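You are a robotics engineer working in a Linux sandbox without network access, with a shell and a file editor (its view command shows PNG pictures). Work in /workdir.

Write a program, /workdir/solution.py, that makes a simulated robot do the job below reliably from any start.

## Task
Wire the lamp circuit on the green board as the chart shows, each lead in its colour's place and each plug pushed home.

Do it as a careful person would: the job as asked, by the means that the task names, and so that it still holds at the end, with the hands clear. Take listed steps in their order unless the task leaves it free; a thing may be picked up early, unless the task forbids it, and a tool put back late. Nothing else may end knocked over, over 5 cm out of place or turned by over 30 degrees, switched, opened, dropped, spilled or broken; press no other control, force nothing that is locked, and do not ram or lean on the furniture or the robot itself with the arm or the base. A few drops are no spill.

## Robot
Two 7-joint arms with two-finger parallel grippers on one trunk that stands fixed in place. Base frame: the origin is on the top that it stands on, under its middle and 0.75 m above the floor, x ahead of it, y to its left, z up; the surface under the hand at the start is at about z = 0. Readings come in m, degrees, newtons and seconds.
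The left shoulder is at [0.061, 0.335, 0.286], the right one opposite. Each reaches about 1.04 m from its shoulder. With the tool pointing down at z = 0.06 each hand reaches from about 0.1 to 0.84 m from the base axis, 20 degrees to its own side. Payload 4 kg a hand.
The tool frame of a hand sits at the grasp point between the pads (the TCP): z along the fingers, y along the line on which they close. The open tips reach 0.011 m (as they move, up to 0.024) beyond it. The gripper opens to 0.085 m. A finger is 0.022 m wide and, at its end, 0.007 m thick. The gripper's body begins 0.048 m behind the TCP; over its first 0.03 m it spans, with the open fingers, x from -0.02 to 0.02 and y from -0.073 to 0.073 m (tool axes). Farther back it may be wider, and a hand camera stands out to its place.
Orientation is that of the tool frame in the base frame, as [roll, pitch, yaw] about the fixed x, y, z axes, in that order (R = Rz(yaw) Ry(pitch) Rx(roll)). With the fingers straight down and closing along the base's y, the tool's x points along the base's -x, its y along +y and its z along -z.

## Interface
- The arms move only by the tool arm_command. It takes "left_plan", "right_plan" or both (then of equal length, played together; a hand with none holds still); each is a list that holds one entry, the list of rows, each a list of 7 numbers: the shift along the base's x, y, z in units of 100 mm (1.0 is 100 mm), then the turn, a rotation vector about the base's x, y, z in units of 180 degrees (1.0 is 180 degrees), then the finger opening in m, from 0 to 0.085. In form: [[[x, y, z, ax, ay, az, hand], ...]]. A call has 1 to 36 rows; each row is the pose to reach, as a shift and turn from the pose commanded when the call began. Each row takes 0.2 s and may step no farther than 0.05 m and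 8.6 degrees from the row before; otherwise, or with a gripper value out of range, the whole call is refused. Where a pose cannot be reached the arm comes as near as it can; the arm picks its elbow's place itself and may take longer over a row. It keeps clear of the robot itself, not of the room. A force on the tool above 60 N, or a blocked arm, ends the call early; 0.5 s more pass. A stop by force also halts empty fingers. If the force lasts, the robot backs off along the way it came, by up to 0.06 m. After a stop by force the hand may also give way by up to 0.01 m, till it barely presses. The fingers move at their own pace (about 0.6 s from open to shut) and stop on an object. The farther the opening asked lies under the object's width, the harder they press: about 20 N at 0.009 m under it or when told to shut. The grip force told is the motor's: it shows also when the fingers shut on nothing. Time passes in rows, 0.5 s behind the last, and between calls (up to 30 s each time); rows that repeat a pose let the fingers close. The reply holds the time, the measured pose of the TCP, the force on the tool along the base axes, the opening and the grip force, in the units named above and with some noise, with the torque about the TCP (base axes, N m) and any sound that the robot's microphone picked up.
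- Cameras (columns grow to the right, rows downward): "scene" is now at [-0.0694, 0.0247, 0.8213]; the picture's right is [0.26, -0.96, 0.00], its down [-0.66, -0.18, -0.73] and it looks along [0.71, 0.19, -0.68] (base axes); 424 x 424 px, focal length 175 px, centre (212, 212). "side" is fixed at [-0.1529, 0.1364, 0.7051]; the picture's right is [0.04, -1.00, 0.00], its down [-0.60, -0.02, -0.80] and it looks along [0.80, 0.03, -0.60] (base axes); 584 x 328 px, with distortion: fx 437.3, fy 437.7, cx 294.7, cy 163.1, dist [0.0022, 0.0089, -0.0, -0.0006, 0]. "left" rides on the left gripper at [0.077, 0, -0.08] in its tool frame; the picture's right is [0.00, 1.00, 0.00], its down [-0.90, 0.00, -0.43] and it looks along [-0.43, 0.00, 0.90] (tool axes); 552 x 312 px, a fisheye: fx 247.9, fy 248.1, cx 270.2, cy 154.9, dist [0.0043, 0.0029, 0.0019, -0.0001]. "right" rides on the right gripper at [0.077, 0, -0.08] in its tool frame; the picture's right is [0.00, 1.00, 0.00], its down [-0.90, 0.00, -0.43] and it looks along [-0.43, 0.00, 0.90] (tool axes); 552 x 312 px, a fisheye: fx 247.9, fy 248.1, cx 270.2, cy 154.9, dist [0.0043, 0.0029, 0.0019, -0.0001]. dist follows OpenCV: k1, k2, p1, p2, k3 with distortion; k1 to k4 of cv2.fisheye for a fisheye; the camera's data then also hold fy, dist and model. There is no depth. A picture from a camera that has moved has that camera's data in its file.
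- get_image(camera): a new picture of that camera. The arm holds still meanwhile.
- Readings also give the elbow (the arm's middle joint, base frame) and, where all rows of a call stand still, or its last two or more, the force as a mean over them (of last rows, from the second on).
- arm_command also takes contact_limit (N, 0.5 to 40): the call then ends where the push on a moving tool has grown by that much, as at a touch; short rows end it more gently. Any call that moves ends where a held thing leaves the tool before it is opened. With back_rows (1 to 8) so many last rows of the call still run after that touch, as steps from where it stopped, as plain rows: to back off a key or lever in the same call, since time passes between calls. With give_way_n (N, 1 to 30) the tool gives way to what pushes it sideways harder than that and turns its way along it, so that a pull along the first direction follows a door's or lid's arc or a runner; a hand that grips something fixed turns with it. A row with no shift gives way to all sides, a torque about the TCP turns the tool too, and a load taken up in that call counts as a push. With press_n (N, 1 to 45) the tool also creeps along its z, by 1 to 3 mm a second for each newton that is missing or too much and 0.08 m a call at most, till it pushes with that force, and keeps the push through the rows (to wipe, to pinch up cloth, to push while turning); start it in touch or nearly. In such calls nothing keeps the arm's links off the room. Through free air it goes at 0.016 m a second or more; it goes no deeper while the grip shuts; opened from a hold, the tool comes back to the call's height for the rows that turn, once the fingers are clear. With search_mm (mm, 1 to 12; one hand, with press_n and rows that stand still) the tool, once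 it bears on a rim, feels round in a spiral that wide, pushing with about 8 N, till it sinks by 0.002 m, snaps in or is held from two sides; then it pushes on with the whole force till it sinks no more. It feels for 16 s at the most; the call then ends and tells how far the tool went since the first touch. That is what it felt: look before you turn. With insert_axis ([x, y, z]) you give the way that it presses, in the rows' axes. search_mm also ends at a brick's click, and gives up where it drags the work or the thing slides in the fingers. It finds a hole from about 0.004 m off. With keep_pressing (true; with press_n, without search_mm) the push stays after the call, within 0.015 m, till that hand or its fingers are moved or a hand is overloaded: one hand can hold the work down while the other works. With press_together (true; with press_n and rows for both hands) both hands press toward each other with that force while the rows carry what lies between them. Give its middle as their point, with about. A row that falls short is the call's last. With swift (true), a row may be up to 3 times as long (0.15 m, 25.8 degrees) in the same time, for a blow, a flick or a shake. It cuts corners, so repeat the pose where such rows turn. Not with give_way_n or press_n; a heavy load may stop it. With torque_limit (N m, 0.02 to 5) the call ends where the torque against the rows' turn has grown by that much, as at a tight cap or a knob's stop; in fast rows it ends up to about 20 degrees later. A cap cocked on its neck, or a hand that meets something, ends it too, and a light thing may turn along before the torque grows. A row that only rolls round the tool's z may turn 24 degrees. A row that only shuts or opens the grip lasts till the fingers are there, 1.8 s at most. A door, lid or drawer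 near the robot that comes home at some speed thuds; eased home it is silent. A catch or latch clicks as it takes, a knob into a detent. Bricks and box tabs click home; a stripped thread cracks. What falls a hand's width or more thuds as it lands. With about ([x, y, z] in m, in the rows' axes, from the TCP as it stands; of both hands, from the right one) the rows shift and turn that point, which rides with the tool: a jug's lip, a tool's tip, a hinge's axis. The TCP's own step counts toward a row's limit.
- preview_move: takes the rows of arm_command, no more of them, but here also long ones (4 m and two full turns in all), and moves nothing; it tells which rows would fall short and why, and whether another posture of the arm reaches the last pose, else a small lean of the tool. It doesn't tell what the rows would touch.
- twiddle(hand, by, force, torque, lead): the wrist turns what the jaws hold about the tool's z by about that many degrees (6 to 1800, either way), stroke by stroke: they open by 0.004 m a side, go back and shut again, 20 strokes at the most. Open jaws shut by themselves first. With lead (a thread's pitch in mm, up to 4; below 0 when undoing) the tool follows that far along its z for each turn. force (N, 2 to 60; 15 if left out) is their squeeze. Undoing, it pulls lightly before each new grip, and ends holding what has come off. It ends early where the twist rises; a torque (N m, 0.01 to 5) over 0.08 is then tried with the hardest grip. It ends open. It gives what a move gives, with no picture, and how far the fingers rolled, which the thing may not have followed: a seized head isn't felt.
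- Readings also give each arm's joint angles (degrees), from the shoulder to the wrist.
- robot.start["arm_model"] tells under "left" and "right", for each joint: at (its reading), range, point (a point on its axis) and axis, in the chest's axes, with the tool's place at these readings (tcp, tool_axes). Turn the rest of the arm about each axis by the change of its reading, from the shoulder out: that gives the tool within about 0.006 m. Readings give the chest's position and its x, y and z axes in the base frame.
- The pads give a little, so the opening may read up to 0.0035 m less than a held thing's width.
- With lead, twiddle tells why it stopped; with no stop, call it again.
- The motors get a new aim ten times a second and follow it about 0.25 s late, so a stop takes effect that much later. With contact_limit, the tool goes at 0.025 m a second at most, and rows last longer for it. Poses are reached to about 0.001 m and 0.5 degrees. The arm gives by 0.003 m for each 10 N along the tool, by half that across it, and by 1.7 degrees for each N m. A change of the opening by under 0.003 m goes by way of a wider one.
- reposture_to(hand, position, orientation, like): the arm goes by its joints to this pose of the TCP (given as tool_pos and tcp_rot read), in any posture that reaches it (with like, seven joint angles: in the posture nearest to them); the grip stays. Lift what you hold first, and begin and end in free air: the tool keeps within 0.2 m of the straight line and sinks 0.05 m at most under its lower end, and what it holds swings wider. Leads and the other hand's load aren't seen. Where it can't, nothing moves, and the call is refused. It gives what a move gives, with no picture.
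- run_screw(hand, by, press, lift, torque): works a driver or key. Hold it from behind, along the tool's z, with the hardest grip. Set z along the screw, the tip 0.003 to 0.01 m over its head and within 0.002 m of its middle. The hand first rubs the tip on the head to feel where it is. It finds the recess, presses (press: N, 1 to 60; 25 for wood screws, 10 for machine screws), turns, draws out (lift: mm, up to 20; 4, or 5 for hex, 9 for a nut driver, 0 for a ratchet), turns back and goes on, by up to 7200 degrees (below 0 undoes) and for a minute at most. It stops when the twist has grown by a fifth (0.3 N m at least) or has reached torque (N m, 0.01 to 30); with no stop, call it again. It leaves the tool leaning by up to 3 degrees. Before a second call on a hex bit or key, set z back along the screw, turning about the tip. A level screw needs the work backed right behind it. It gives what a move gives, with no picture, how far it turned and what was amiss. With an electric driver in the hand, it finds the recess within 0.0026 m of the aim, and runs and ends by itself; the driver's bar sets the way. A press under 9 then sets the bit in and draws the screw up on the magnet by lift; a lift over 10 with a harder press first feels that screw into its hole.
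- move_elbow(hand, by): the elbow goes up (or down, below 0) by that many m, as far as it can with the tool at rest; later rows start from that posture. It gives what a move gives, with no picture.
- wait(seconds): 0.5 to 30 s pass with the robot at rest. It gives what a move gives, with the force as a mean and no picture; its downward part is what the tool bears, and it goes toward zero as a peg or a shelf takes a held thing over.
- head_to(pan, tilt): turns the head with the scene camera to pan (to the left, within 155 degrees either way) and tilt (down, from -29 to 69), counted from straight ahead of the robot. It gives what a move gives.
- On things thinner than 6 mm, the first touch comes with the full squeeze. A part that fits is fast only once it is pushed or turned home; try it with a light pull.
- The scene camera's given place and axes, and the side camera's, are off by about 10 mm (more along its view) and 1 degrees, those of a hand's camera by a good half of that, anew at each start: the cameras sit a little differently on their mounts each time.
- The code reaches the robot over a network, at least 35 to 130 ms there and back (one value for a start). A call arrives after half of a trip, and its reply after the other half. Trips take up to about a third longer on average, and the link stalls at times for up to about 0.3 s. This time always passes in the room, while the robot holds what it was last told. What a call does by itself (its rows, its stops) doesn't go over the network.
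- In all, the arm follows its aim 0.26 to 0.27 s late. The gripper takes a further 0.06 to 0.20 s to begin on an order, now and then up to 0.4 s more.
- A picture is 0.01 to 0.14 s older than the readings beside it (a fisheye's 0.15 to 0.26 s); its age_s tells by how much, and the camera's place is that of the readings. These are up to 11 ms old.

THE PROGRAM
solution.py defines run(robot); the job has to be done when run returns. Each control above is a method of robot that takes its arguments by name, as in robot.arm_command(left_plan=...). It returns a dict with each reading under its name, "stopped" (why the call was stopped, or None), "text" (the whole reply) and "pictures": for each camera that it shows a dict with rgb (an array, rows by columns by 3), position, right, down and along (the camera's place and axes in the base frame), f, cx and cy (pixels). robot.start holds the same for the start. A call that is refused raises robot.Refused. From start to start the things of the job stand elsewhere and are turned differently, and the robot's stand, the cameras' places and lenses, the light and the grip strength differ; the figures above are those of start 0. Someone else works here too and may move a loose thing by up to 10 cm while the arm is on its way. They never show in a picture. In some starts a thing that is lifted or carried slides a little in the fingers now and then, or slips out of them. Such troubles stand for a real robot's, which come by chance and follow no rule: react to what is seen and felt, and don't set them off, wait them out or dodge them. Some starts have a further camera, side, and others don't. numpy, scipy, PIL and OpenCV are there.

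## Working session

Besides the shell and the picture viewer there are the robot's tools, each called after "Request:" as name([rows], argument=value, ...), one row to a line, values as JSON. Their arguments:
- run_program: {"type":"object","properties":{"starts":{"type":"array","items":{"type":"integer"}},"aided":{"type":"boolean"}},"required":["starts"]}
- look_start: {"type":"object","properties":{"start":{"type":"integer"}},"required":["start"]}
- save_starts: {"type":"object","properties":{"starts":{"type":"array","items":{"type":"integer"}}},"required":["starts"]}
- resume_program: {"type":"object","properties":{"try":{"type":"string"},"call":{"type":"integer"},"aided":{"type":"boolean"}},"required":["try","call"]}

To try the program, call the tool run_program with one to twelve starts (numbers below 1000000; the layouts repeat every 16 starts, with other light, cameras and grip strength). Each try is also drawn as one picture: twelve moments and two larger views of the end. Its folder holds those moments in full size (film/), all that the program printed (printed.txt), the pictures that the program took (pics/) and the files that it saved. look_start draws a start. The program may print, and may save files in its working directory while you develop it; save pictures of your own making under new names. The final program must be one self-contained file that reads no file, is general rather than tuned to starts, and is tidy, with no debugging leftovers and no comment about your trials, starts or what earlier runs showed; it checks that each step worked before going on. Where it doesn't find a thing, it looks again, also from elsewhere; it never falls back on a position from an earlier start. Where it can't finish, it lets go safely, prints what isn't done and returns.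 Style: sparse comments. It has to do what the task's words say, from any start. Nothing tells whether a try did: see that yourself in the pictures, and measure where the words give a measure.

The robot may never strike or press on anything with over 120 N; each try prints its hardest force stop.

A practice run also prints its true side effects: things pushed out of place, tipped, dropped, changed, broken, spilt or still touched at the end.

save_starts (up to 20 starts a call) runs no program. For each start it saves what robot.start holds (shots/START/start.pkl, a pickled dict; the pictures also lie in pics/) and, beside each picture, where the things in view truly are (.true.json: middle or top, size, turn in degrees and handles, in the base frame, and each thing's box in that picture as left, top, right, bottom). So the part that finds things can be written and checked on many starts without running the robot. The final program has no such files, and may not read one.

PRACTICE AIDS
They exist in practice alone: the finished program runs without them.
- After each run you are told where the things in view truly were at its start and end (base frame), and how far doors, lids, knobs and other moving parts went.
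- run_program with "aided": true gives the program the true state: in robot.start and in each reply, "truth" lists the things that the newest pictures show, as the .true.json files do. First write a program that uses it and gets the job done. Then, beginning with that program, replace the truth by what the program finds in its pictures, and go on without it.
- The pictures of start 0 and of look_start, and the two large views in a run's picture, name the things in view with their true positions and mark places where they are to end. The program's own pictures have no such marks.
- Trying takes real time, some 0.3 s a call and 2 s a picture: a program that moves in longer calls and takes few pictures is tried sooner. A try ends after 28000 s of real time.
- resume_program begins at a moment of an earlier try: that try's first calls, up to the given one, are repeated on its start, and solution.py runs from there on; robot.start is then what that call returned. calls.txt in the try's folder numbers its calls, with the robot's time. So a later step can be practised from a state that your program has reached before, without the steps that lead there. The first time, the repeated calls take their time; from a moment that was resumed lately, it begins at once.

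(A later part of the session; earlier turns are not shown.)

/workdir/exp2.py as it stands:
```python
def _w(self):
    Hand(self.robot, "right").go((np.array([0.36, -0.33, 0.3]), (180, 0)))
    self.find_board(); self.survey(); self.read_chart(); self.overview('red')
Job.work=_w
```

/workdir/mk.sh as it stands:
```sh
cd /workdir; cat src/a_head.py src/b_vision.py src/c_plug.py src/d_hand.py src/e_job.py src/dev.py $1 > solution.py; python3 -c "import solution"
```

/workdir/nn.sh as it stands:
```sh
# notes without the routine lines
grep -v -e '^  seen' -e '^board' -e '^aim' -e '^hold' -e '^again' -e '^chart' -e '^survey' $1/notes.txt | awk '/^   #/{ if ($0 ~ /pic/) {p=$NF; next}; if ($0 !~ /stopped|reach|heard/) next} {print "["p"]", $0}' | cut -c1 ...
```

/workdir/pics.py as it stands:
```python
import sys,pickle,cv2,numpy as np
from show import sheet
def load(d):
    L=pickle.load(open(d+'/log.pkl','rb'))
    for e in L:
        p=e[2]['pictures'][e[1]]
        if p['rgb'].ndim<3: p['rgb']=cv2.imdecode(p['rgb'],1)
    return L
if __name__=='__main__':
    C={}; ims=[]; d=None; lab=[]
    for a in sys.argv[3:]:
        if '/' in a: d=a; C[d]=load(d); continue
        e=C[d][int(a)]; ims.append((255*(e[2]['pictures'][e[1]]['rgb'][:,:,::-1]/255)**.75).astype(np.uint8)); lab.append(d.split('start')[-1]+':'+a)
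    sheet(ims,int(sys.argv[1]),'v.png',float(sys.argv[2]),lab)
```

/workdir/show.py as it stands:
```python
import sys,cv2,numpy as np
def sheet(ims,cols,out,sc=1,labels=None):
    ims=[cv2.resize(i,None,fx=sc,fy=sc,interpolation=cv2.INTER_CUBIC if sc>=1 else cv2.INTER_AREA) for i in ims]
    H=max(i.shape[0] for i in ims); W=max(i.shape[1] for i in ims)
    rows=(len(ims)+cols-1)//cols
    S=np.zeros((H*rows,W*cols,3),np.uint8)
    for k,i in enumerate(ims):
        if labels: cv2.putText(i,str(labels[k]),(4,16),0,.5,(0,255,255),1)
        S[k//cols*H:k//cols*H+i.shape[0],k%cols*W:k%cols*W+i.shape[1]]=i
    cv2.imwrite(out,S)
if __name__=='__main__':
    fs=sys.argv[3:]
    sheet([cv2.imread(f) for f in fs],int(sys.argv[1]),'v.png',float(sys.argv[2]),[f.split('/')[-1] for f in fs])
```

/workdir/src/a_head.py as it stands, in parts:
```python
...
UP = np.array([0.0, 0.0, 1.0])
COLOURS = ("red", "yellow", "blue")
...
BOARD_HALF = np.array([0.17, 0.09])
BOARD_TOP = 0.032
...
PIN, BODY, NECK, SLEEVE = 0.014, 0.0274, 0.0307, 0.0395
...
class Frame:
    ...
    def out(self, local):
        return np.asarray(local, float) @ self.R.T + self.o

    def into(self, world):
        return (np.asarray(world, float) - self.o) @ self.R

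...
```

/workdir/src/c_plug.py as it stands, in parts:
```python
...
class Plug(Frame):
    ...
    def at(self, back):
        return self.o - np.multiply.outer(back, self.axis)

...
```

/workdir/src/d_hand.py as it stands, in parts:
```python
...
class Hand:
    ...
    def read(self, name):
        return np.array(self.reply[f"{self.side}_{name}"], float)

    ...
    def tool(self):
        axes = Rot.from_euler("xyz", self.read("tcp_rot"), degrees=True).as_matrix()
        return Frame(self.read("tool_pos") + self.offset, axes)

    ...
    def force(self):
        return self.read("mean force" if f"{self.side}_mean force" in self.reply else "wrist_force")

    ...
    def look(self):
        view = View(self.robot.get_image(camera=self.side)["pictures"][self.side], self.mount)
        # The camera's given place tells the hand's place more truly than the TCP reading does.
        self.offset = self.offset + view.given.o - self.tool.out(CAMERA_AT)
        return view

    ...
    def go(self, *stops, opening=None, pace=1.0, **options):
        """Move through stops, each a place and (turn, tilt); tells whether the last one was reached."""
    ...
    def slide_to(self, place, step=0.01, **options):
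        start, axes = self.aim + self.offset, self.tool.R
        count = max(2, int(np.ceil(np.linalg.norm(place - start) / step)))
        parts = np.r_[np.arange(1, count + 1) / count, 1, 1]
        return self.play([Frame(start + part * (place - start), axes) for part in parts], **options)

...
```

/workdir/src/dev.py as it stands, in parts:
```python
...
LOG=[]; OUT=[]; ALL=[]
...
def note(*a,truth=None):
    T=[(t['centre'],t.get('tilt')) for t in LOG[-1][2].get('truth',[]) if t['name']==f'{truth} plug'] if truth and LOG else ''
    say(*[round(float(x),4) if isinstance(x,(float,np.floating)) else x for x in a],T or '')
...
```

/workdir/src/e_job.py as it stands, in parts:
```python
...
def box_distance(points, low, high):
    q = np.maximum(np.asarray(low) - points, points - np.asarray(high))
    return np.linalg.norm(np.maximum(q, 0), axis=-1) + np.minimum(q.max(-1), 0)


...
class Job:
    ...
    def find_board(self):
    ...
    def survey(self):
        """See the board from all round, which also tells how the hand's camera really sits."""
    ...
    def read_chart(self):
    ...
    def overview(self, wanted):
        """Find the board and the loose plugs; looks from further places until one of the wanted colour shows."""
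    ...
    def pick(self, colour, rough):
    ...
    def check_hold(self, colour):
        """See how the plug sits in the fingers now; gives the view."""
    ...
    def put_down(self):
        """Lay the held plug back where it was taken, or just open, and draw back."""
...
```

```bash
cd /workdir && cat zoom.py; python3 pics.py 3 1.05 runs/010_start4 1 2 3 15 16 17 19 20 21 22 23 24; sh nn.sh runs/010_start8 180 | head -70
```

```text
import sys
from solution import *
from pics import load
from show import sheet
from builtins import print
# zoom.py x y z half runs/.. idx ...
P=np.array(list(map(float,sys.argv[1:4]))); h=int(sys.argv[4])
C={}; ims=[]; lab=[]
for a in sys.argv[5:]:
    if '/' in a: d=a; C[d]=load(d); continue
    n,cam,r,s=C[d][int(a)]
    v=View(r['pictures'][cam],s['mount'])
    b=Frame(*s['board'])
    im=(255*(v.rgb[:,:,::-1]/255)**.6).astype(np.uint8)
    im=cv2.copyMakeBorder(im,200,200,200,200,cv2.BORDER_CONSTANT)
    x,y=np.clip(v.project(b.out(P)).astype(int)+200,h,[950-h,710-h])
    ims.append(cv2.resize(im[y-h:y+h,x-h:x+h],(440,440),interpolation=cv2.INTER_CUBIC)); lab.append(d.split('start')[-1]+':'+a)
sheet(ims,4,'v.png',1,lab)
[6] == take yellow [ 0.111 -0.207 -0.026] to C 
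[8] measured 1.0 1.0 [0.7653 0.4201 0.0069] 0.2833 [([0.388, 0.231, 0.006], 90), ([0.765, 0.421, 0.006], 90)]
[8] grasp (0.0, array([0.7504, 0.4082, 0.0249]), (38.72530319172614, 50.0), 0.03) False 
[13] poke (0, 0) [ 0.23  0.82 -3.24] [0.01 0.16 1.73] [([0.388, 0.231, 0.006], 90), ([0.621, 0.492, 0.066], 1)]
[13]    #36 85.4 arm_ l {'contact_limit': 15} [0.6205, 0.4764, 0.0648] [-95 -41   0] F [-3.73, -1.32, 13.53] w 0.0129 26.1 q [ -3  55 -15  84  63  64  47]  {'heard': 'snap'}
[13] pressed [-3.73 -1.32 13.53] snap 
[13] front [0.4279 0.7157 0.5556] 
[14] == take yellow [-0.28  -0.028 -0.026] to B 
[16] measured 1.0 1.0 [0.3887 0.231  0.0068] -0.2009 [([0.388, 0.231, 0.006], 90), ([0.622, 0.494, 0.045], 1)]
[16] grasp (0.5, array([0.4038, 0.2387, 0.0258]), (-153.01873139653927, 45.0), 0.03) False 
[18]    #55 121.2 arm_ l  [0.4899, 0.2983, 0.1252] [-140    1    0] F [-0.7, 0.4, -0.6] w 0.0 21.1 q [-29  41 -51 103  36  56 102] stopped in row 14 (left hand): the held thing lef
[18] !! Trying again: the yellow plug slipped out.
[19] == take yellow [-0.272 -0.119 -0.026] to B 
[21] measured 1.0 1.0 [0.4541 0.1831 0.0083] 5.8666 [([0.453, 0.183, 0.008], 85), ([0.619, 0.493, 0.045], 1)]
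[21] grasp (0.0, array([0.4694, 0.1908, 0.0281]), (-153.34557498913, 44.133436071909834), 0.03) False 
[23]    #72 155.2 arm_ l  [0.5234, 0.2735, 0.129] [-139    2    0] F [-0.6, -0.1, -0.4] w 0.0001 20.6 q [-24  44 -50  95  36  60 102] stopped in row 14 (left hand): the held thing 
[23] !! Trying again: the yellow plug slipped out.
[24] == take yellow [-0.243 -0.16  -0.026] to B 
[26] measured 1.0 0.96 [0.5372 0.1751 0.0089] 10.5407 [([0.536, 0.175, 0.009], 80), ([0.629, 0.497, 0.045], 2)]
[26] grasp (0.0, array([0.5482, 0.1859, 0.0306]), (-135.4678262397042, 39.45934327173646), 0.03) False 
[31]    #96 200.3 arm_ l {'contact_limit': 3.5} [0.6058, 0.4299, 0.0754] [-95 -40   0] F [1.78, 1.4, 2.33] w 0.0128 26.4 q [  3  53 -14  86  59  65  45] stopped in row 9 (left hand
[31] poke (0, 0) [ 0.53  0.84 -3.3 ] [1.78 1.4  2.33] [([0.607, 0.448, 0.066], 2), ([0.629, 0.497, 0.045], 1)]
[31]    #97 204.6 arm_ l {'contact_limit': 15} [0.6062, 0.4298, 0.0649] [-95 -41   0] F [-3.57, -1.12, 14.56] w 0.0128 25.7 q [  4  54 -13  86  59  64  44]  {'heard': 'snap'}
[31] pressed [-3.57 -1.12 14.56] snap 
[31] front [0.8856 1.071  0.3645] 
[32] == take red [ 0.176 -0.283 -0.026] to A 
[34] measured 1.0 1.0 [0.8749 0.4393 0.0077] -0.6963 [([0.581, 0.134, 0.006], 90), ([0.875, 0.44, 0.006], 90)]
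[34] grasp (0.0, array([0.8617, 0.4255, 0.0249]), (46.24949595330918, 50.0), 0.03) False 
[39]    #123 254.7 arm_ l {'contact_limit': 3.5} [0.5706, 0.3811, 0.0747] [-95 -40   0] F [1.4, 1.27, 2.27] w 0.0127 25.3 q [  3  53 -24  91  63  71  35] stopped in row 9 (left han
[39] poke (0, 0) [ 0.3   0.99 -3.58] [1.4  1.27 2.27] [([0.561, 0.111, 0.007], 90), ([0.572, 0.399, 0.067], 1)]
[39]    #124 258.8 arm_ l {'contact_limit': 15} [0.571, 0.381, 0.0645] [-94 -41   0] F [0.4, 0.4, 0.7] w 0.0127 25.6 q [  3  54 -23  91  63  71  34] stopped in row 17 (left hand): 
[39] pressed [0.4 0.4 0.7] snap 
[39] front [0.7122 1.2173 0.3521] 
[40] == take red [-0.276 -0.222 -0.026] to + 
[42] measured 1.0 0.91 [0.5661 0.112  0.0071] -0.0602 [([0.565, 0.112, 0.006], 90), ([0.572, 0.399, 0.045], 0)]
[42] grasp (0.0, array([0.5628, 0.1308, 0.0249]), (-80.06447516555193, 50.0), 0.03) False 
[47] poke (0, 0) [-0.18  0.41 -3.18] [-0.44  0.29  2.64] [([0.477, 0.346, 0.067], 1), ([0.572, 0.399, 0.045], 0)]
[47]    #149 305.3 arm_ l {'contact_limit': 15} [0.4742, 0.3266, 0.0639] [-95 -41   0] F [-0.1, 0.8, 1.6] w 0.0127 25.9 q [ 13  48 -21 106  58  67  21] stopped in row 17 (left hand
[47] pressed [-0.1  0.8  1.6] snap 
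[47] front [-0.0285  0.2592  0.5471] 
[48] == take blue [ 0.232 -0.101 -0.026] to D 
[50] measured 1.0 0.92 [0.7589 0.5896 0.0075] 0.7876 [([0.537, 0.235, 0.006], 90), ([0.758, 0.591, 0.006], 90)]
[50] grasp (0.5, array([0.7491, 0.5757, 0.0258]), (55.01027276350189, 45.0), 0.03) False 
[55] poke (0, 0) [ 0.15  0.43 -3.46] [0.03 0.1  2.69] [([0.544, 0.235, 0.006], 90), ([0.662, 0.544, 0.067], 1)]
[55]    #175 357.2 arm_ l {'contact_limit': 15} [0.6691, 0.5261, 0.063] [-70 -45   0] F [-2.73, -2.39, 14.02] w 0.013 25.5 q [-1 72 -6 43 48 88 56]  {'heard': 'snap'}
[55] pressed [-2.73 -2.39 14.02] snap 
[55] front [0.5665 0.4191 0.4726] 
[56] == take blue [-0.188 -0.133 -0.026] to - 
[58] measured 1.0 0.86 [0.545  0.235  0.0067] 0.2854 [([0.544, 0.235, 0.006], 90), ([0.663, 0.544, 0.045], 0)]
[58] grasp (0.5, array([0.5519, 0.2505, 0.0258]), (-113.92823358644256, 45.0), 0.03) False 
[63]    #201 402.1 arm_ l {'contact_limit': 3.5} [0.516, 0.2958, 0.0739] [-94 -45   1] F [1.43, 1.43, 1.82] w 0.0127 26.1 q [ 22  52 -12  94  53  72  28] stopped in row 9 (left han
[63] poke (0, 0) [ 0.42  1.03 -2.66] [1.43 1.43 1.82] [([0.518, 0.315, 0.066], 0), ([0.663, 0.544, 0.045], 0)]
[63]    #202 406.2 arm_ l {'contact_limit': 15} [0.5161, 0.2954, 0.0636] [-94 -46   1] F [0.4, 0.5, 0.6] w 0.0127 25.6 q [ 23  53 -12  94  53  71  27] stopped in row 17 (left hand)
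[63] pressed [0.4 0.5 0.6] snap 
[63] front [0.5595 1.0187 1.2244] 
[64] stands + 0.49 0.92 [-0.1 -0.1  3.9] [([0.475, 0.346, 0.045], 0), ([0.572, 0.399, 0.045], 0)]
[64] stands D 0.0 0.0 [ 0.  0. 14.] [([0.518, 0.315, 0.045], 0), ([0.663, 0.544, 0.045], 0)]
[64] stands A 0.7 0.97 [-0.  -0.   1.2] [([0.475, 0.346, 0.045], 0), ([0.572, 0.399, 0.045], 0)]
[64] stands C 0.0 0.0 [ 0.  0. 14.] [([0.607, 0.448, 0.045], 0), ([0.63, 0.497, 0.045], 0)]
[64] stands B 0.87 1.0 [0.  0.  0.6] [([0.607, 0.448, 0.045], 0), ([0.63, 0.497, 0.045], 0)]
[64] stands - 0.82 0.93 [-0.2  0.   0.3] [([0.518, 0.315, 0.045], 0), ([0.663, 0.544, 0.045], 0)]
[65] stands + 0.66 0.97 [-0.   0.   1.4] [([0.475, 0.346, 0.045], 0), ([0.572, 0.399, 0.045], 0)]
[65] stands D 0.83 0.74 [-0.1  0.   0.4] [([0.518, 0.315, 0.045], 0), ([0.663, 0.544, 0.045], 0)]
[65] stands C 0.79 0.96 [-0.1 -0.   0.7] [([0.607, 0.448, 0.045], 0), ([0.63, 0.497, 0.045], 0)]
[66] !! All six plugs are home.
```

View /workdir/v.png

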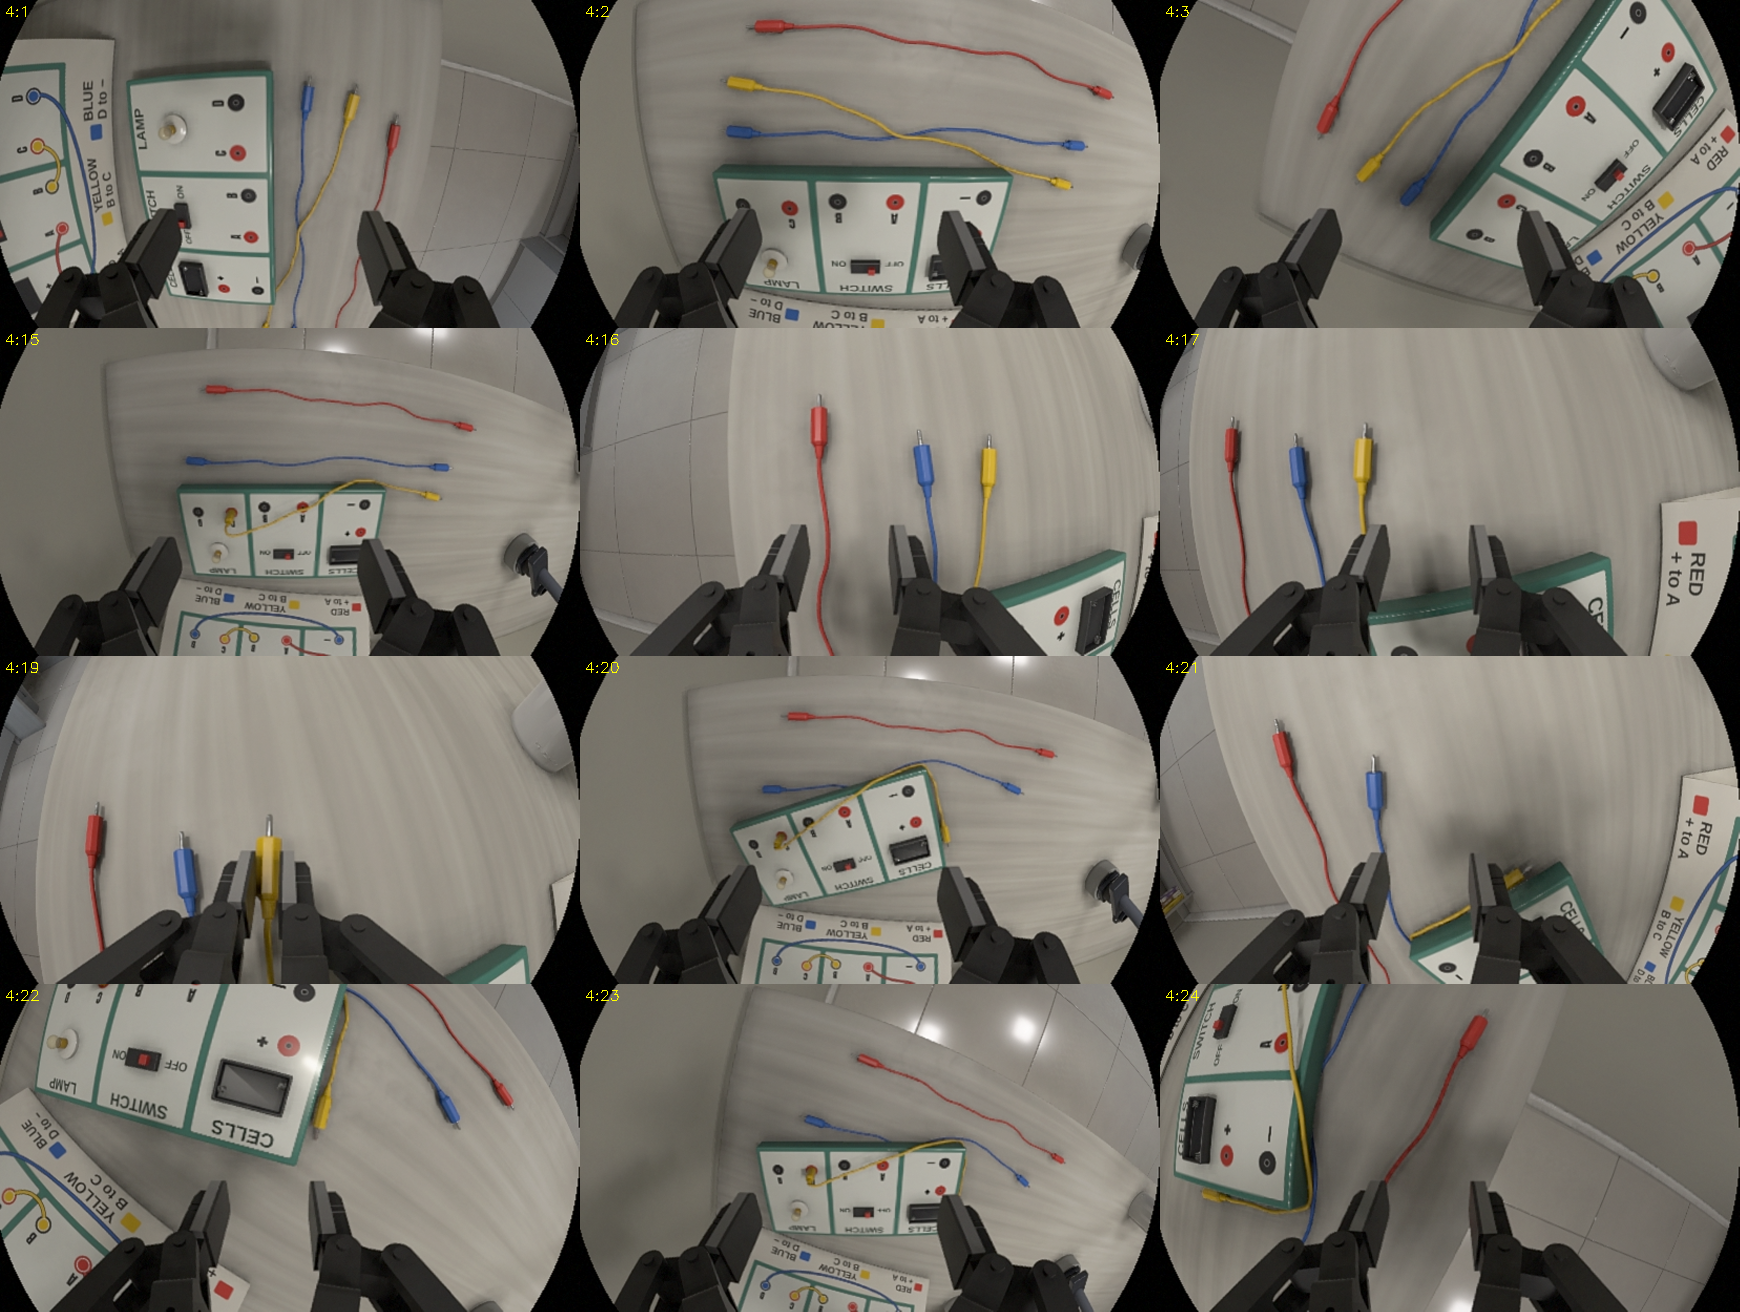

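```bash
cd /workdir && cat src/exp2.py; cat > src/exp4.py <<'E'

def work(self):
    Hand(self.robot, "right").go((np.array([0.36, -0.33, 0.3]), (180, 0)))
    self.find_board(); self.survey(); self.read_chart()
    self.overview('red')
    K=self.board.out([-.17,-.09,-BOARD_TOP])
    best=[]
    for c in COLOURS:
        a,b=[p.at(SLEEVE) for p in self.lying[c]]
        d=self.clearance_board(np.linspace(a,b,80)) if 0 else box_distance(self.board.into(np.linspace(a,b,80))[:,:2],-BOARD_HALF,BOARD_HALF).min()
        note('chord',c,d); best.append((d,c))
    c=min(best)[1]
    plug=min(self.lying[c],key=lambda p:np.linalg.norm(p.middle-K))
    hand=self.hand
    old=hand.slide_to
    def low(place,**k):
        if np.allclose(place-hand.tool.o,0.03*UP): place=hand.tool.o+0.012*UP
        return old(place,**k)
    hand.slide_to=low
    self.pick(c,plug)
    hand.slide_to=old
    tail=lambda: hand.tool.out(self.held.at(SLEEVE))
    L=np.linalg.norm((tail()-K)[:2]); n=self.board.R@np.array([-.3,-.95,0])
    note('L',L)
    hand.slide_to(hand.tool.o+(K+0.85*L*n-tail())*[1,1,0],contact_limit=4)
    for i in range(14):
        hand.slide_to(hand.tool.o+0.006*n)
        note('pull',i,np.linalg.norm((tail()-K)[:2])-L,hand.force@self.board.R,hand.read('grip_width'))
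        if i%3==2:
            hand.look(); note([t['centre']+[t['yaw']] for t in LOG[-1][2]['truth'] if 'board' in t['name']])
    self.check_hold(c)
    hand.slide_to(hand.tool.o+0.1*UP,contact_limit=4)
    self.origin=(hand.tool.o-0.112*UP,hand.angles); hand.slide_to(hand.tool.o-0.08*UP)
    self.put_down()
    self.overview('red')
Job.work=work
E
sh mk.sh src/exp4.py
```

```text
def run(robot):
    robot=Spy(robot)
    try: exp(robot)
    finally: dump()
def exp(robot):
    L=Hand(robot,'left'); L.turn=-95; L.opening=0.; L.look()
    S=np.array([0.57361441,0.44464599,0.032]); held=np.array([0.00254834,-0.00120651,0.03966627])
    def front(): return L.tool.out(held)-S
    f,l=heading(-95),heading(-5)
    for off in (1.5*f,2.5*f,3.5*f,-1.5*f,-2.5*f,-3.5*f,2.5*l,-2.5*l):
        L.shift(off*1e-3+.017*UP-front()); a=front()
        L.shift(-.012*UP,rows=12,contact_limit=4); b=front()
        print('TEST',np.round([off@f,off@l],1),'before',np.round([a@f*1e3,a@l*1e3,a[2]*1e3],1),'after',np.round([b@f*1e3,b@l*1e3,b[2]*1e3],1))
        L.shift((.017-front()[2])*UP)
    L.look(); print(true('blue plug'),L.tool.out(held)+.014*UP)
    L.shift(3.2e-3*f+.0145*UP-front())
    L.shift([0,0,0],rows=2,rest=0,press_n=16,search_mm=5,insert_axis=[0,0,-1]); print(front()*1e3)
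    L.look(); print(true('blue plug'),L.tool.out(held)+.014*UP)
    L.shift([0,0,0],rows=3,rest=0); print(front()*1e3)
    for i in range(8):
        L.shift(.001*UP,rest=2); print(front()*1e3)
    L.look(); print(true('blue plug'),L.tool.out(held)+.014*UP)
```

Request:
run_program(starts=[4,8,9,14,15], aided=true)

```text
start 4: the program ran to its end; ended at 106 s after 52 calls; force stops 0; side effects: none; picture: runs/012_start4/film.png
truly, at the start (base frame, m): red lead middle [0.573, 0.163, 0.003]; red plug middle [0.415, 0.022, 0.006], turned -83.0 degrees; red plug middle [0.731, 0.305, 0.006], turned -87.0 degrees; yellow lead middle [0.53, 0.261, 0.004]; yellow plug middle [0.35, 0.148, 0.006], turned 152.0 degrees; yellow plug middle [0.711, 0.37, 0.006], turned 126.0 degrees; blue lead middle [0.531, 0.258, 0.003]; blue plug middle [0.386, 0.104, 0.006], turned -150.0 degrees; blue plug middle [0.677, 0.412, 0.006], turned -66.0 degrees; wiring chart middle [0.329, 0.585, 0.133], turned 41.0 degrees; slide switch middle [0.459, 0.406, 0.044], slid to 0.0 (shut 0.0, open 0.014); circuit board middle [0.488, 0.396, 0.033], turned 48.0 degrees
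truly, at the end (base frame, m): red lead middle [0.573, 0.163, 0.003]; red plug middle [0.415, 0.022, 0.006], turned -79.0 degrees; red plug middle [0.731, 0.305, 0.006], turned -86.0 degrees; yellow lead middle [0.588, 0.211, 0.003]; yellow plug middle [0.493, 0.062, 0.007], turned -44.0 degrees; yellow plug middle [0.716, 0.372, 0.006], turned 150.0 degrees; blue lead middle [0.532, 0.257, 0.003]; blue plug middle [0.386, 0.104, 0.006], turned -83.0 degrees; blue plug middle [0.677, 0.412, 0.006], turned -63.0 degrees; slide switch middle [0.459, 0.406, 0.044], slid to 0.0 (shut 0.0, open 0.014); circuit board middle [0.488, 0.396, 0.033], turned 48.0 degrees
truly, parts that move: slide switch slides from 0 (shut) to 14 (open) mm: 0 at the start, 0 to 0 on the way, 0 at the end
Not done: no plug is home in +, -, A, B, C, D.

start 8: the program ran to its end; ended at 113 s after 55 calls; force stops 0; side effects: none; picture: runs/012_start8/film.png
truly, at the start (base frame, m): red lead middle [0.728, 0.287, 0.003]; red plug middle [0.581, 0.134, 0.006], turned -79.0 degrees; red plug middle [0.875, 0.44, 0.006], turned -83.0 degrees; yellow lead middle [0.58, 0.321, 0.004]; yellow plug middle [0.388, 0.231, 0.006], turned -117.0 degrees; yellow plug middle [0.765, 0.421, 0.006], turned 130.0 degrees; blue lead middle [0.648, 0.413, 0.003]; blue plug middle [0.537, 0.236, 0.006], turned -70.0 degrees; blue plug middle [0.758, 0.591, 0.006], turned -62.0 degrees; wiring chart middle [0.293, 0.557, 0.133], turned 43.0 degrees; circuit board middle [0.534, 0.465, 0.033], turned 51.0 degrees
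truly, at the end (base frame, m): red lead middle [0.728, 0.287, 0.003]; red plug middle [0.586, 0.129, 0.006], turned -91.0 degrees; red plug middle [0.875, 0.44, 0.006], turned -80.0 degrees; yellow lead middle [0.621, 0.282, 0.007]; yellow plug middle [0.562, 0.139, 0.007], turned -46.0 degrees; yellow plug middle [0.765, 0.422, 0.007], turned 131.0 degrees; blue lead middle [0.649, 0.412, 0.003]; blue plug middle [0.547, 0.228, 0.006], turned -40.0 degrees; blue plug middle [0.758, 0.591, 0.006], turned -51.0 degrees; slide switch middle [0.506, 0.472, 0.044], slid to 0.0 (shut 0.0, open 0.014); circuit board middle [0.535, 0.464, 0.033], turned 52.0 degrees
truly, parts that move: slide switch slides from 0 (shut) to 14 (open) mm: 0 at the start, 0 to 0 on the way, 0 at the end
Not done: no plug is home in +, -, A, B, C, D.

start 9: the program ran to its end; ended at 108 s after 54 calls; force stops 0; side effects: none; picture: runs/012_start9/film.png
truly, at the start (base frame, m): red lead middle [0.668, 0.256, 0.003]; red plug middle [0.519, 0.105, 0.006], turned -79.0 degrees; red plug middle [0.816, 0.408, 0.006], turned -83.0 degrees; yellow lead middle [0.622, 0.288, 0.003]; yellow plug middle [0.481, 0.13, 0.006], turned -101.0 degrees; yellow plug middle [0.763, 0.446, 0.006], turned -107.0 degrees; blue lead middle [0.618, 0.376, 0.003]; blue plug middle [0.455, 0.24, 0.006], turned 21.0 degrees; blue plug middle [0.781, 0.511, 0.006], turned -73.0 degrees; slide switch middle [0.516, 0.486, 0.044], slid to 0.0 (shut 0.0, open 0.014); wiring chart middle [0.287, 0.555, 0.133], turned 42.0 degrees; circuit board middle [0.546, 0.478, 0.033], turned 51.0 degrees
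truly, at the end (base frame, m): red lead middle [0.669, 0.255, 0.003]; red plug middle [0.52, 0.104, 0.006], turned -65.0 degrees; red plug middle [0.816, 0.408, 0.006], turned -73.0 degrees; yellow lead middle [0.622, 0.288, 0.003]; yellow plug middle [0.481, 0.13, 0.006], turned -101.0 degrees; yellow plug middle [0.763, 0.446, 0.006], turned 130.0 degrees; blue lead middle [0.686, 0.332, 0.004]; blue plug middle [0.558, 0.169, 0.006], turned -58.0 degrees; blue plug middle [0.783, 0.519, 0.006], turned 155.0 degrees; slide switch middle [0.516, 0.486, 0.044], slid to 0.0 (shut 0.0, open 0.014); circuit board middle [0.546, 0.478, 0.033], turned 51.0 degrees
truly, parts that move: slide switch slides from 0 (shut) to 14 (open) mm: 0 at the start, 0 to 0 on the way, 0 at the end
Not done: no plug is home in +, -, A, B, C, D.

start 14: the program ran to its end; ended at 110 s after 54 calls; force stops 0; side effects: none; picture: runs/012_start14/film.png
truly, at the start (base frame, m): red lead middle [0.636, 0.228, 0.003]; red plug middle [0.465, 0.104, 0.006], turned -89.0 degrees; red plug middle [0.808, 0.352, 0.006], turned -93.0 degrees; yellow lead middle [0.641, 0.427, 0.003]; yellow plug middle [0.503, 0.278, 0.006], turned -65.0 degrees; yellow plug middle [0.765, 0.591, 0.006], turned -71.0 degrees; blue lead middle [0.544, 0.377, 0.003]; blue plug middle [0.376, 0.248, 0.006], turned 123.0 degrees; blue plug middle [0.713, 0.504, 0.007], turned -139.0 degrees; slide switch middle [0.485, 0.493, 0.044], slid to 0.0 (shut 0.0, open 0.014); circuit board middle [0.513, 0.481, 0.033], turned 44.0 degrees; wiring chart middle [0.297, 0.63, 0.133], turned 34.0 degrees
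truly, at the end (base frame, m): red lead middle [0.636, 0.228, 0.003]; red plug middle [0.465, 0.104, 0.006], turned -89.0 degrees; red plug middle [0.808, 0.352, 0.006], turned -93.0 degrees; yellow lead middle [0.643, 0.43, 0.003]; yellow plug middle [0.494, 0.303, 0.006], turned -89.0 degrees; yellow plug middle [0.767, 0.593, 0.006], turned -71.0 degrees; blue lead middle [0.588, 0.319, 0.004]; blue plug middle [0.493, 0.157, 0.007], turned 139.0 degrees; blue plug middle [0.702, 0.492, 0.006], turned 161.0 degrees; slide switch middle [0.485, 0.493, 0.044], slid to -0.0 (shut 0.0, open 0.014); circuit board middle [0.513, 0.481, 0.033], turned 44.0 degrees
truly, parts that move: slide switch slides from 0 (shut) to 14 (open) mm: 0 at the start, 0 to 0 on the way, -0 at the end
Not done: no plug is home in +, -, A, B, C, D.

start 15: the program ran to its end; ended at 104 s after 52 calls; force stops 0; side effects: none; picture: runs/012_start15/film.png
truly, at the start (base frame, m): red lead middle [0.576, 0.253, 0.004]; red plug middle [0.409, 0.123, 0.006], turned -116.0 degrees; red plug middle [0.742, 0.383, 0.006], turned 170.0 degrees; yellow lead middle [0.668, 0.34, 0.003]; yellow plug middle [0.525, 0.185, 0.006], turned -84.0 degrees; yellow plug middle [0.807, 0.499, 0.006], turned -109.0 degrees; blue lead middle [0.527, 0.341, 0.003]; blue plug middle [0.346, 0.231, 0.006], turned 87.0 degrees; blue plug middle [0.708, 0.451, 0.006], turned -80.0 degrees; wiring chart middle [0.384, 0.649, 0.133], turned 44.0 degrees; slide switch middle [0.46, 0.458, 0.044], slid to -0.0 (shut 0.0, open 0.014); circuit board middle [0.487, 0.444, 0.033], turned 41.0 degrees
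truly, at the end (base frame, m): red lead middle [0.576, 0.253, 0.003]; red plug middle [0.408, 0.123, 0.006], turned -61.0 degrees; red plug middle [0.742, 0.384, 0.006], turned -178.0 degrees; yellow lead middle [0.668, 0.34, 0.003]; yellow plug middle [0.525, 0.185, 0.006], turned -84.0 degrees; yellow plug middle [0.807, 0.499, 0.006], turned -109.0 degrees; blue lead middle [0.551, 0.282, 0.003]; blue plug middle [0.451, 0.135, 0.007], turned -47.0 degrees; blue plug middle [0.692, 0.432, 0.006], turned 153.0 degrees; circuit board middle [0.487, 0.444, 0.033], turned 41.0 degrees
truly, parts that move: slide switch slides from 0 (shut) to 14 (open) mm: -0 at the start, -0 to -0 on the way, 0 at the end
Not done: no plug is home in +, -, A, B, C, D.
```

```bash
cd /workdir && for s in 4 8 9 14 15; do echo == $s; grep -v -e '^  seen' -e '^board' -e '^aim' -e '^again' -e '^chart' -e '^survey' runs/012_start$s/notes.txt | sed -n '/^chord/,$p' | grep -v -e pic | awk '/^   #/{ if ($0 !~ /stopped|reach|heard|contact/) next} {print}' | cut -c1-190; done
```

```text
== 4
chord red 0.1231 
chord yellow 0.0056 
chord blue 0.0326 
measured 1.0 1.0 [0.3513 0.148  0.007 ] 0.2834 [([0.35, 0.148, 0.006], 90), ([0.711, 0.37, 0.006], 90)]
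grasp (0.5, array([0.3653, 0.1576, 0.0258]), (-145.52262018021617, 45.0), 0.03) False 
hold 0.86 0.67 [-0.    0.01 -0.04] [0.3504 0.1489 0.0173] 0.1026 [([0.35, 0.149, 0.018], 90), ([0.711, 0.37, 0.006], 90)]
L 0.0817 
   #25 64.4 arm_ l {'contact_limit': 4} [0.4663, 0.1452, 0.0362] [-145   45    0] F [-0.97, 1.15, -0.42] w 0.0129 33.8 q [-17  73 -50  73  14  78 121]  
pull 0 -0.0067 [-0.2583 -0.0728 -0.04  ] 0.0129 
pull 1 -0.0001 [-0.1104  0.0618 -0.33  ] 0.0129 
pull 2 0.0048 [-0.0725 -0.1877  0.2   ] 0.0129 
[[0.488, 0.396, 0.033, 48.0]] 
pull 3 0.0103 [-0.1804  0.2279 -0.02  ] 0.0129 
pull 4 0.0155 [ 0.3928  0.0736 -0.11  ] 0.0129 
pull 5 0.0215 [ 0.3249 -0.0152 -0.39  ] 0.0129 
[[0.488, 0.396, 0.033, 48.0]] 
pull 6 0.0283 [ 0.0866  0.1871 -0.2   ] 0.0129 
pull 7 0.0344 [ 0.0358 -0.1433 -0.2   ] 0.0129 
pull 8 0.0402 [-0.0551 -0.1178 -0.18  ] 0.0129 
[[0.488, 0.396, 0.033, 48.0]] 
pull 9 0.0464 [-0.2247  0.0388  0.01  ] 0.0129 
pull 10 0.0528 [ 0.1723 -0.1001  0.06  ] 0.0129 
pull 11 0.0582 [0.1829 0.1259 0.03  ] 0.0129 
[[0.488, 0.396, 0.033, 48.0]] 
pull 12 0.0641 [-0.1715 -0.0344  0.04  ] 0.0129 
pull 13 0.0707 [-0.1945  0.0799 -0.17  ] 0.0129 
hold 0.9 0.76 [-0.   -0.16  0.16] [0.4964 0.0638 0.0183] 0.1058 [([0.497, 0.064, 0.019], 90), ([0.718, 0.374, 0.006], 90)]
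   #45 90.0 arm_ l {'contact_limit': 4} [0.5108, 0.0749, 0.1369] [-146   45    0] F [-0.3, -0.17, -0.03] w 0.0129 34.0 q [ -6  69 -52  56   8  91 115]  
   #47 95.4 arm_ l {'contact_limit': 8} [0.5102, 0.0736, 0.0266] [-146   45    0] F [0.07, -0.24, 0.0] w 0.0129 33.3 q [ -6  78 -49  57  12  83 120]  
!! Not done: no plug is home in +, -, A, B, C, D.
== 8
chord red 0.1575 
chord yellow -0.0052 
chord blue 0.0135 
measured 1.0 1.0 [0.3885 0.2309 0.0067] 0.2648 [([0.388, 0.231, 0.006], 90), ([0.765, 0.421, 0.006], 90)]
grasp (0.5, array([0.4037, 0.2387, 0.0258]), (-152.9615165441923, 45.0), 0.03) False 
hold 0.96 1.0 [-0.    0.28  0.29] [0.3884 0.2305 0.019 ] 0.0033 [([0.388, 0.231, 0.019], 90), ([0.765, 0.421, 0.006], 90)]
L 0.0929 
   #28 71.3 arm_ l {'contact_limit': 4} [0.534, 0.2079, 0.0376] [-153   45    0] F [-2.37, 2.76, -0.63] w 0.0131 25.3 q [-13  80 -48  48  18 100 134]  
pull 0 -0.0116 [ 0.923   4.3866 -0.68  ] 0.0131 
pull 1 -0.0075 [ 1.381   5.4952 -0.56  ] 0.0131 
pull 2 -0.0037 [ 1.5278  5.2797 -0.26  ] 0.0131 
[[0.535, 0.464, 0.033, 52.0]] 
pull 3 -0.0002 [ 1.3979  4.6894 -0.27  ] 0.0131 
pull 4 0.0036 [ 1.5056  4.4426 -0.41  ] 0.0131 
pull 5 0.0091 [-0.2546 -0.1139 -0.26  ] 0.0131 
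[[0.535, 0.464, 0.033, 52.0]] 
pull 6 0.0151 [-0.2093 -0.1545 -0.06  ] 0.0131 
pull 7 0.0216 [ 0.1671 -0.0329 -0.03  ] 0.0131 
pull 8 0.0275 [ 0.2154 -0.2375 -0.35  ] 0.0131 
[[0.535, 0.464, 0.033, 52.0]] 
pull 9 0.0335 [-0.4185  0.0111  0.18  ] 0.0131 
pull 10 0.0396 [0.0718 0.0062 0.05  ] 0.0131 
pull 11 0.0455 [0.2311 0.0311 0.02  ] 0.0131 
[[0.535, 0.464, 0.033, 52.0]] 
pull 12 0.0514 [-0.239  -0.1014 -0.06  ] 0.0131 
pull 13 0.0569 [-0.2499 -0.0717  0.38  ] 0.0131 
hold 0.91 0.96 [ 0.   -0.01 -0.04] [0.5598 0.1396 0.0154] -0.0948 [([0.56, 0.14, 0.016], 90), ([0.765, 0.422, 0.006], 90)]
   #48 97.2 arm_ l {'contact_limit': 4} [0.5756, 0.1481, 0.1343] [-153   45    0] F [-0.14, 0.1, 0.33] w 0.0131 25.6 q [ -1  79 -48  23  14 117 130]  
   #50 102.4 arm_ l {'contact_limit': 8} [0.5758, 0.1484, 0.0341] [-153   45    0] F [-0.9, 0.6, 1.5] w 0.0131 26.0 q [ -1  86 -46  26  16 108 134] stopped in row 8 (left hand): the force on
   #52 105.8 arm_ l  [0.5934, 0.1591, 0.0565] [-153   45    0] F [-0.2, 0.5, -0.8] w 0.0269 0.0 q [  3  86 -31  13   3 118 138]  {'left hand out of reach, approached as fa': 'row 5 (row 5: j
!! Not done: no plug is home in +, -, A, B, C, D.
== 9
chord red 0.1358 
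chord yellow 0.0851 
chord blue 0.0035 
measured 1.0 0.87 [0.4549 0.2405 0.007 ] 0.0729 [([0.455, 0.24, 0.006], 90), ([0.781, 0.511, 0.006], 90)]
grasp (0.5, array([0.4681, 0.2511, 0.0258]), (-141.15864191903458, 45.0), 0.03) False 
hold 0.85 0.96 [0.01 0.22 0.2 ] [0.4536 0.2402 0.018 ] 0.0085 [([0.455, 0.24, 0.018], 90), ([0.78, 0.511, 0.006], 90)]
L 0.0475 
   #27 65.8 arm_ l {'contact_limit': 4} [0.5245, 0.2511, 0.0365] [-141   45    0] F [0.1, -0.2, 0.31] w 0.0128 26.7 q [-19  73 -35  59   4  89 136]  
pull 0 -0.0023 [-0.121   0.1337 -0.44  ] 0.0128 
pull 1 0.0041 [-0.25   -0.5495  0.02  ] 0.0128 
pull 2 0.0104 [-0.084  -0.0551  0.06  ] 0.0128 
[[0.546, 0.478, 0.033, 51.0]] 
pull 3 0.0165 [-0.2536 -0.1794 -0.12  ] 0.0128 
pull 4 0.023 [ 0.1188 -0.0197  0.01  ] 0.0128 
pull 5 0.0291 [-0.3716 -0.0176 -0.32  ] 0.0128 
[[0.546, 0.478, 0.033, 51.0]] 
pull 6 0.0352 [-0.158   0.0522  0.12  ] 0.0128 
pull 7 0.0409 [ 0.0554 -0.4183  0.    ] 0.0128 
pull 8 0.0473 [-0.0875 -0.2894  0.13  ] 0.0128 
[[0.546, 0.478, 0.033, 51.0]] 
pull 9 0.0534 [-0.0207  0.0733 -0.09  ] 0.0128 
pull 10 0.0597 [-0.1055 -0.1239  0.14  ] 0.0128 
pull 11 0.065 [-0.2761 -0.0562  0.14  ] 0.0128 
[[0.546, 0.478, 0.033, 51.0]] 
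pull 12 0.071 [0.1622 0.3242 0.05  ] 0.0128 
pull 13 0.0772 [-0.0237  0.0452  0.08  ] 0.0128 
hold 0.94 1.0 [-0.01  0.04  0.04] [0.5567 0.1697 0.0192] 0.0079 [([0.558, 0.17, 0.02], 90), ([0.791, 0.52, 0.006], 90)]
   #47 91.5 arm_ l {'contact_limit': 4} [0.5719, 0.1816, 0.1382] [-141   45    0] F [0.11, 0.25, -0.06] w 0.0128 27.0 q [-10  70 -37  41   0 104 127]  
   #49 96.8 arm_ l {'contact_limit': 8} [0.5718, 0.1811, 0.0282] [-141   45    0] F [-0.15, -0.19, -0.32] w 0.0128 26.8 q [ -9  79 -35  42   3  95 131]  
!! Not done: no plug is home in +, -, A, B, C, D.
== 14
chord red 0.1633 
chord yellow 0.0128 
chord blue -0.006 
measured 1.0 0.84 [0.3774 0.248  0.0062] 0.2802 [([0.376, 0.248, 0.006], 90), ([0.713, 0.504, 0.007], 89)]
grasp (0.5, array([0.3907, 0.2586, 0.0258]), (-141.62941832222643, 45.0), 0.03) False 
hold 0.9 0.93 [ 0.    0.22 -0.1 ] [0.3764 0.2491 0.0177] 0.2076 [([0.377, 0.249, 0.018], 90), ([0.713, 0.504, 0.006], 90)]
L 0.0654 
   #27 67.2 arm_ l {'contact_limit': 4} [0.4713, 0.2434, 0.0358] [-142   45    0] F [-1.48, 2.05, -0.84] w 0.0126 27.6 q [-26  72 -46  74  13  81 129]  
pull 0 -0.0044 [ 0.6726  2.6062 -0.77  ] 0.0126 
pull 1 0.0013 [ 1.0378  2.3221 -0.6   ] 0.0126 
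pull 2 0.0075 [-0.0128  0.3605 -0.05  ] 0.0126 
[[0.513, 0.481, 0.033, 44.0]] 
pull 3 0.0138 [-0.0851  0.0128  0.11  ] 0.0126 
pull 4 0.0196 [-0.0934  0.0904 -0.1   ] 0.0126 
pull 5 0.0247 [ 0.0788 -0.0624 -0.12  ] 0.0126 
[[0.513, 0.481, 0.033, 44.0]] 
pull 6 0.0304 [ 0.0656 -0.1192  0.28  ] 0.0126 
pull 7 0.0365 [ 0.2426  0.308  -0.01  ] 0.0126 
pull 8 0.0423 [-0.1055 -0.037  -0.24  ] 0.0126 
[[0.513, 0.481, 0.033, 44.0]] 
pull 9 0.048 [-0.3788 -0.1899  0.01  ] 0.0126 
pull 10 0.0538 [ 0.0709 -0.013  -0.37  ] 0.0126 
pull 11 0.0598 [-0.0676  0.2464 -0.11  ] 0.0126 
[[0.513, 0.481, 0.033, 44.0]] 
pull 12 0.0666 [0.3573 0.2108 0.02  ] 0.0126 
pull 13 0.0724 [ 0.0876 -0.1683  0.15  ] 0.0126 
hold 0.93 0.98 [ 0.    0.18 -0.12] [0.4937 0.1587 0.0142] -0.0839 [([0.494, 0.159, 0.015], 90), ([0.711, 0.503, 0.006], 90)]
   #47 92.9 arm_ l {'contact_limit': 4} [0.5077, 0.1694, 0.133] [-142   45    0] F [0.09, 0.08, -0.14] w 0.0126 28.3 q [-18  66 -49  64   7  90 121]  
   #49 98.4 arm_ l {'contact_limit': 8} [0.5076, 0.1696, 0.025] [-142   45    0] F [-0.67, 0.78, 4.99] w 0.0126 27.8 q [-17  76 -46  64  11  82 125]  
!! Not done: no plug is home in +, -, A, B, C, D.
== 15
chord red 0.1057 
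chord yellow 0.091 
chord blue -0.0069 
measured 1.0 0.88 [0.3465 0.2307 0.0064] -0.2129 [([0.346, 0.231, 0.006], 90), ([0.708, 0.451, 0.006], 90)]
grasp (0.5, array([0.3609, 0.2397, 0.0258]), (-147.79268052247687, 45.0), 0.03) False 
hold 0.92 0.78 [ 0.   -0.25  0.18] [0.3472 0.2298 0.0176] 0.3132 [([0.347, 0.231, 0.018], 90), ([0.708, 0.451, 0.006], 90)]
L 0.0526 
   #25 62.9 arm_ l {'contact_limit': 4} [0.4272, 0.2215, 0.0353] [-147   45   -1] F [-2.01, 3.25, -1.68] w 0.013 34.2 q [-24  70 -46  82  14  77 128] stopped in row 10 (left hand): the force
pull 0 -0.0048 [ 0.4596  3.3328 -1.14  ] 0.013 
pull 1 0.0009 [ 1.3127  3.0775 -0.91  ] 0.013 
pull 2 0.0063 [ 1.7147  3.749  -1.11  ] 0.013 
[[0.487, 0.444, 0.033, 41.0]] 
pull 3 0.0111 [ 1.8575  3.1986 -1.01  ] 0.013 
pull 4 0.0169 [ 2.0087  2.6275 -0.49  ] 0.013 
pull 5 0.0234 [ 0.1834 -0.2005 -0.05  ] 0.013 
[[0.487, 0.444, 0.033, 41.0]] 
pull 6 0.03 [-0.1674  0.0669 -0.01  ] 0.013 
pull 7 0.0371 [ 0.1571  0.0884 -0.19  ] 0.013 
pull 8 0.0431 [-0.2567  0.2381 -0.15  ] 0.013 
[[0.487, 0.444, 0.033, 41.0]] 
pull 9 0.0487 [ 0.0272 -0.1966  0.2   ] 0.013 
pull 10 0.0547 [ 0.0206 -0.2041 -0.01  ] 0.013 
pull 11 0.0611 [ 0.1815 -0.1722 -0.32  ] 0.013 
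[[0.487, 0.444, 0.033, 41.0]] 
pull 12 0.0672 [-0.0695  0.1938 -0.35  ] 0.013 
pull 13 0.073 [-0.2051 -0.1128 -0.11  ] 0.013 
hold 0.94 0.78 [-0.01  0.18  0.08] [0.4486 0.1366 0.0217] 0.1148 [([0.449, 0.138, 0.022], 90), ([0.702, 0.446, 0.006], 90)]
   #45 88.2 arm_ l {'contact_limit': 4} [0.4646, 0.1462, 0.14] [-147   45   -1] F [-0.2, -0.1, 0.04] w 0.013 33.6 q [-16  64 -50  70   7  88 121]  
   #47 93.6 arm_ l {'contact_limit': 8} [0.465, 0.1466, 0.0299] [-147   45   -1] F [-0.21, 0.02, -0.43] w 0.013 33.6 q [-14  73 -46  71  12  79 124]  
!! Not done: no plug is home in +, -, A, B, C, D.
```

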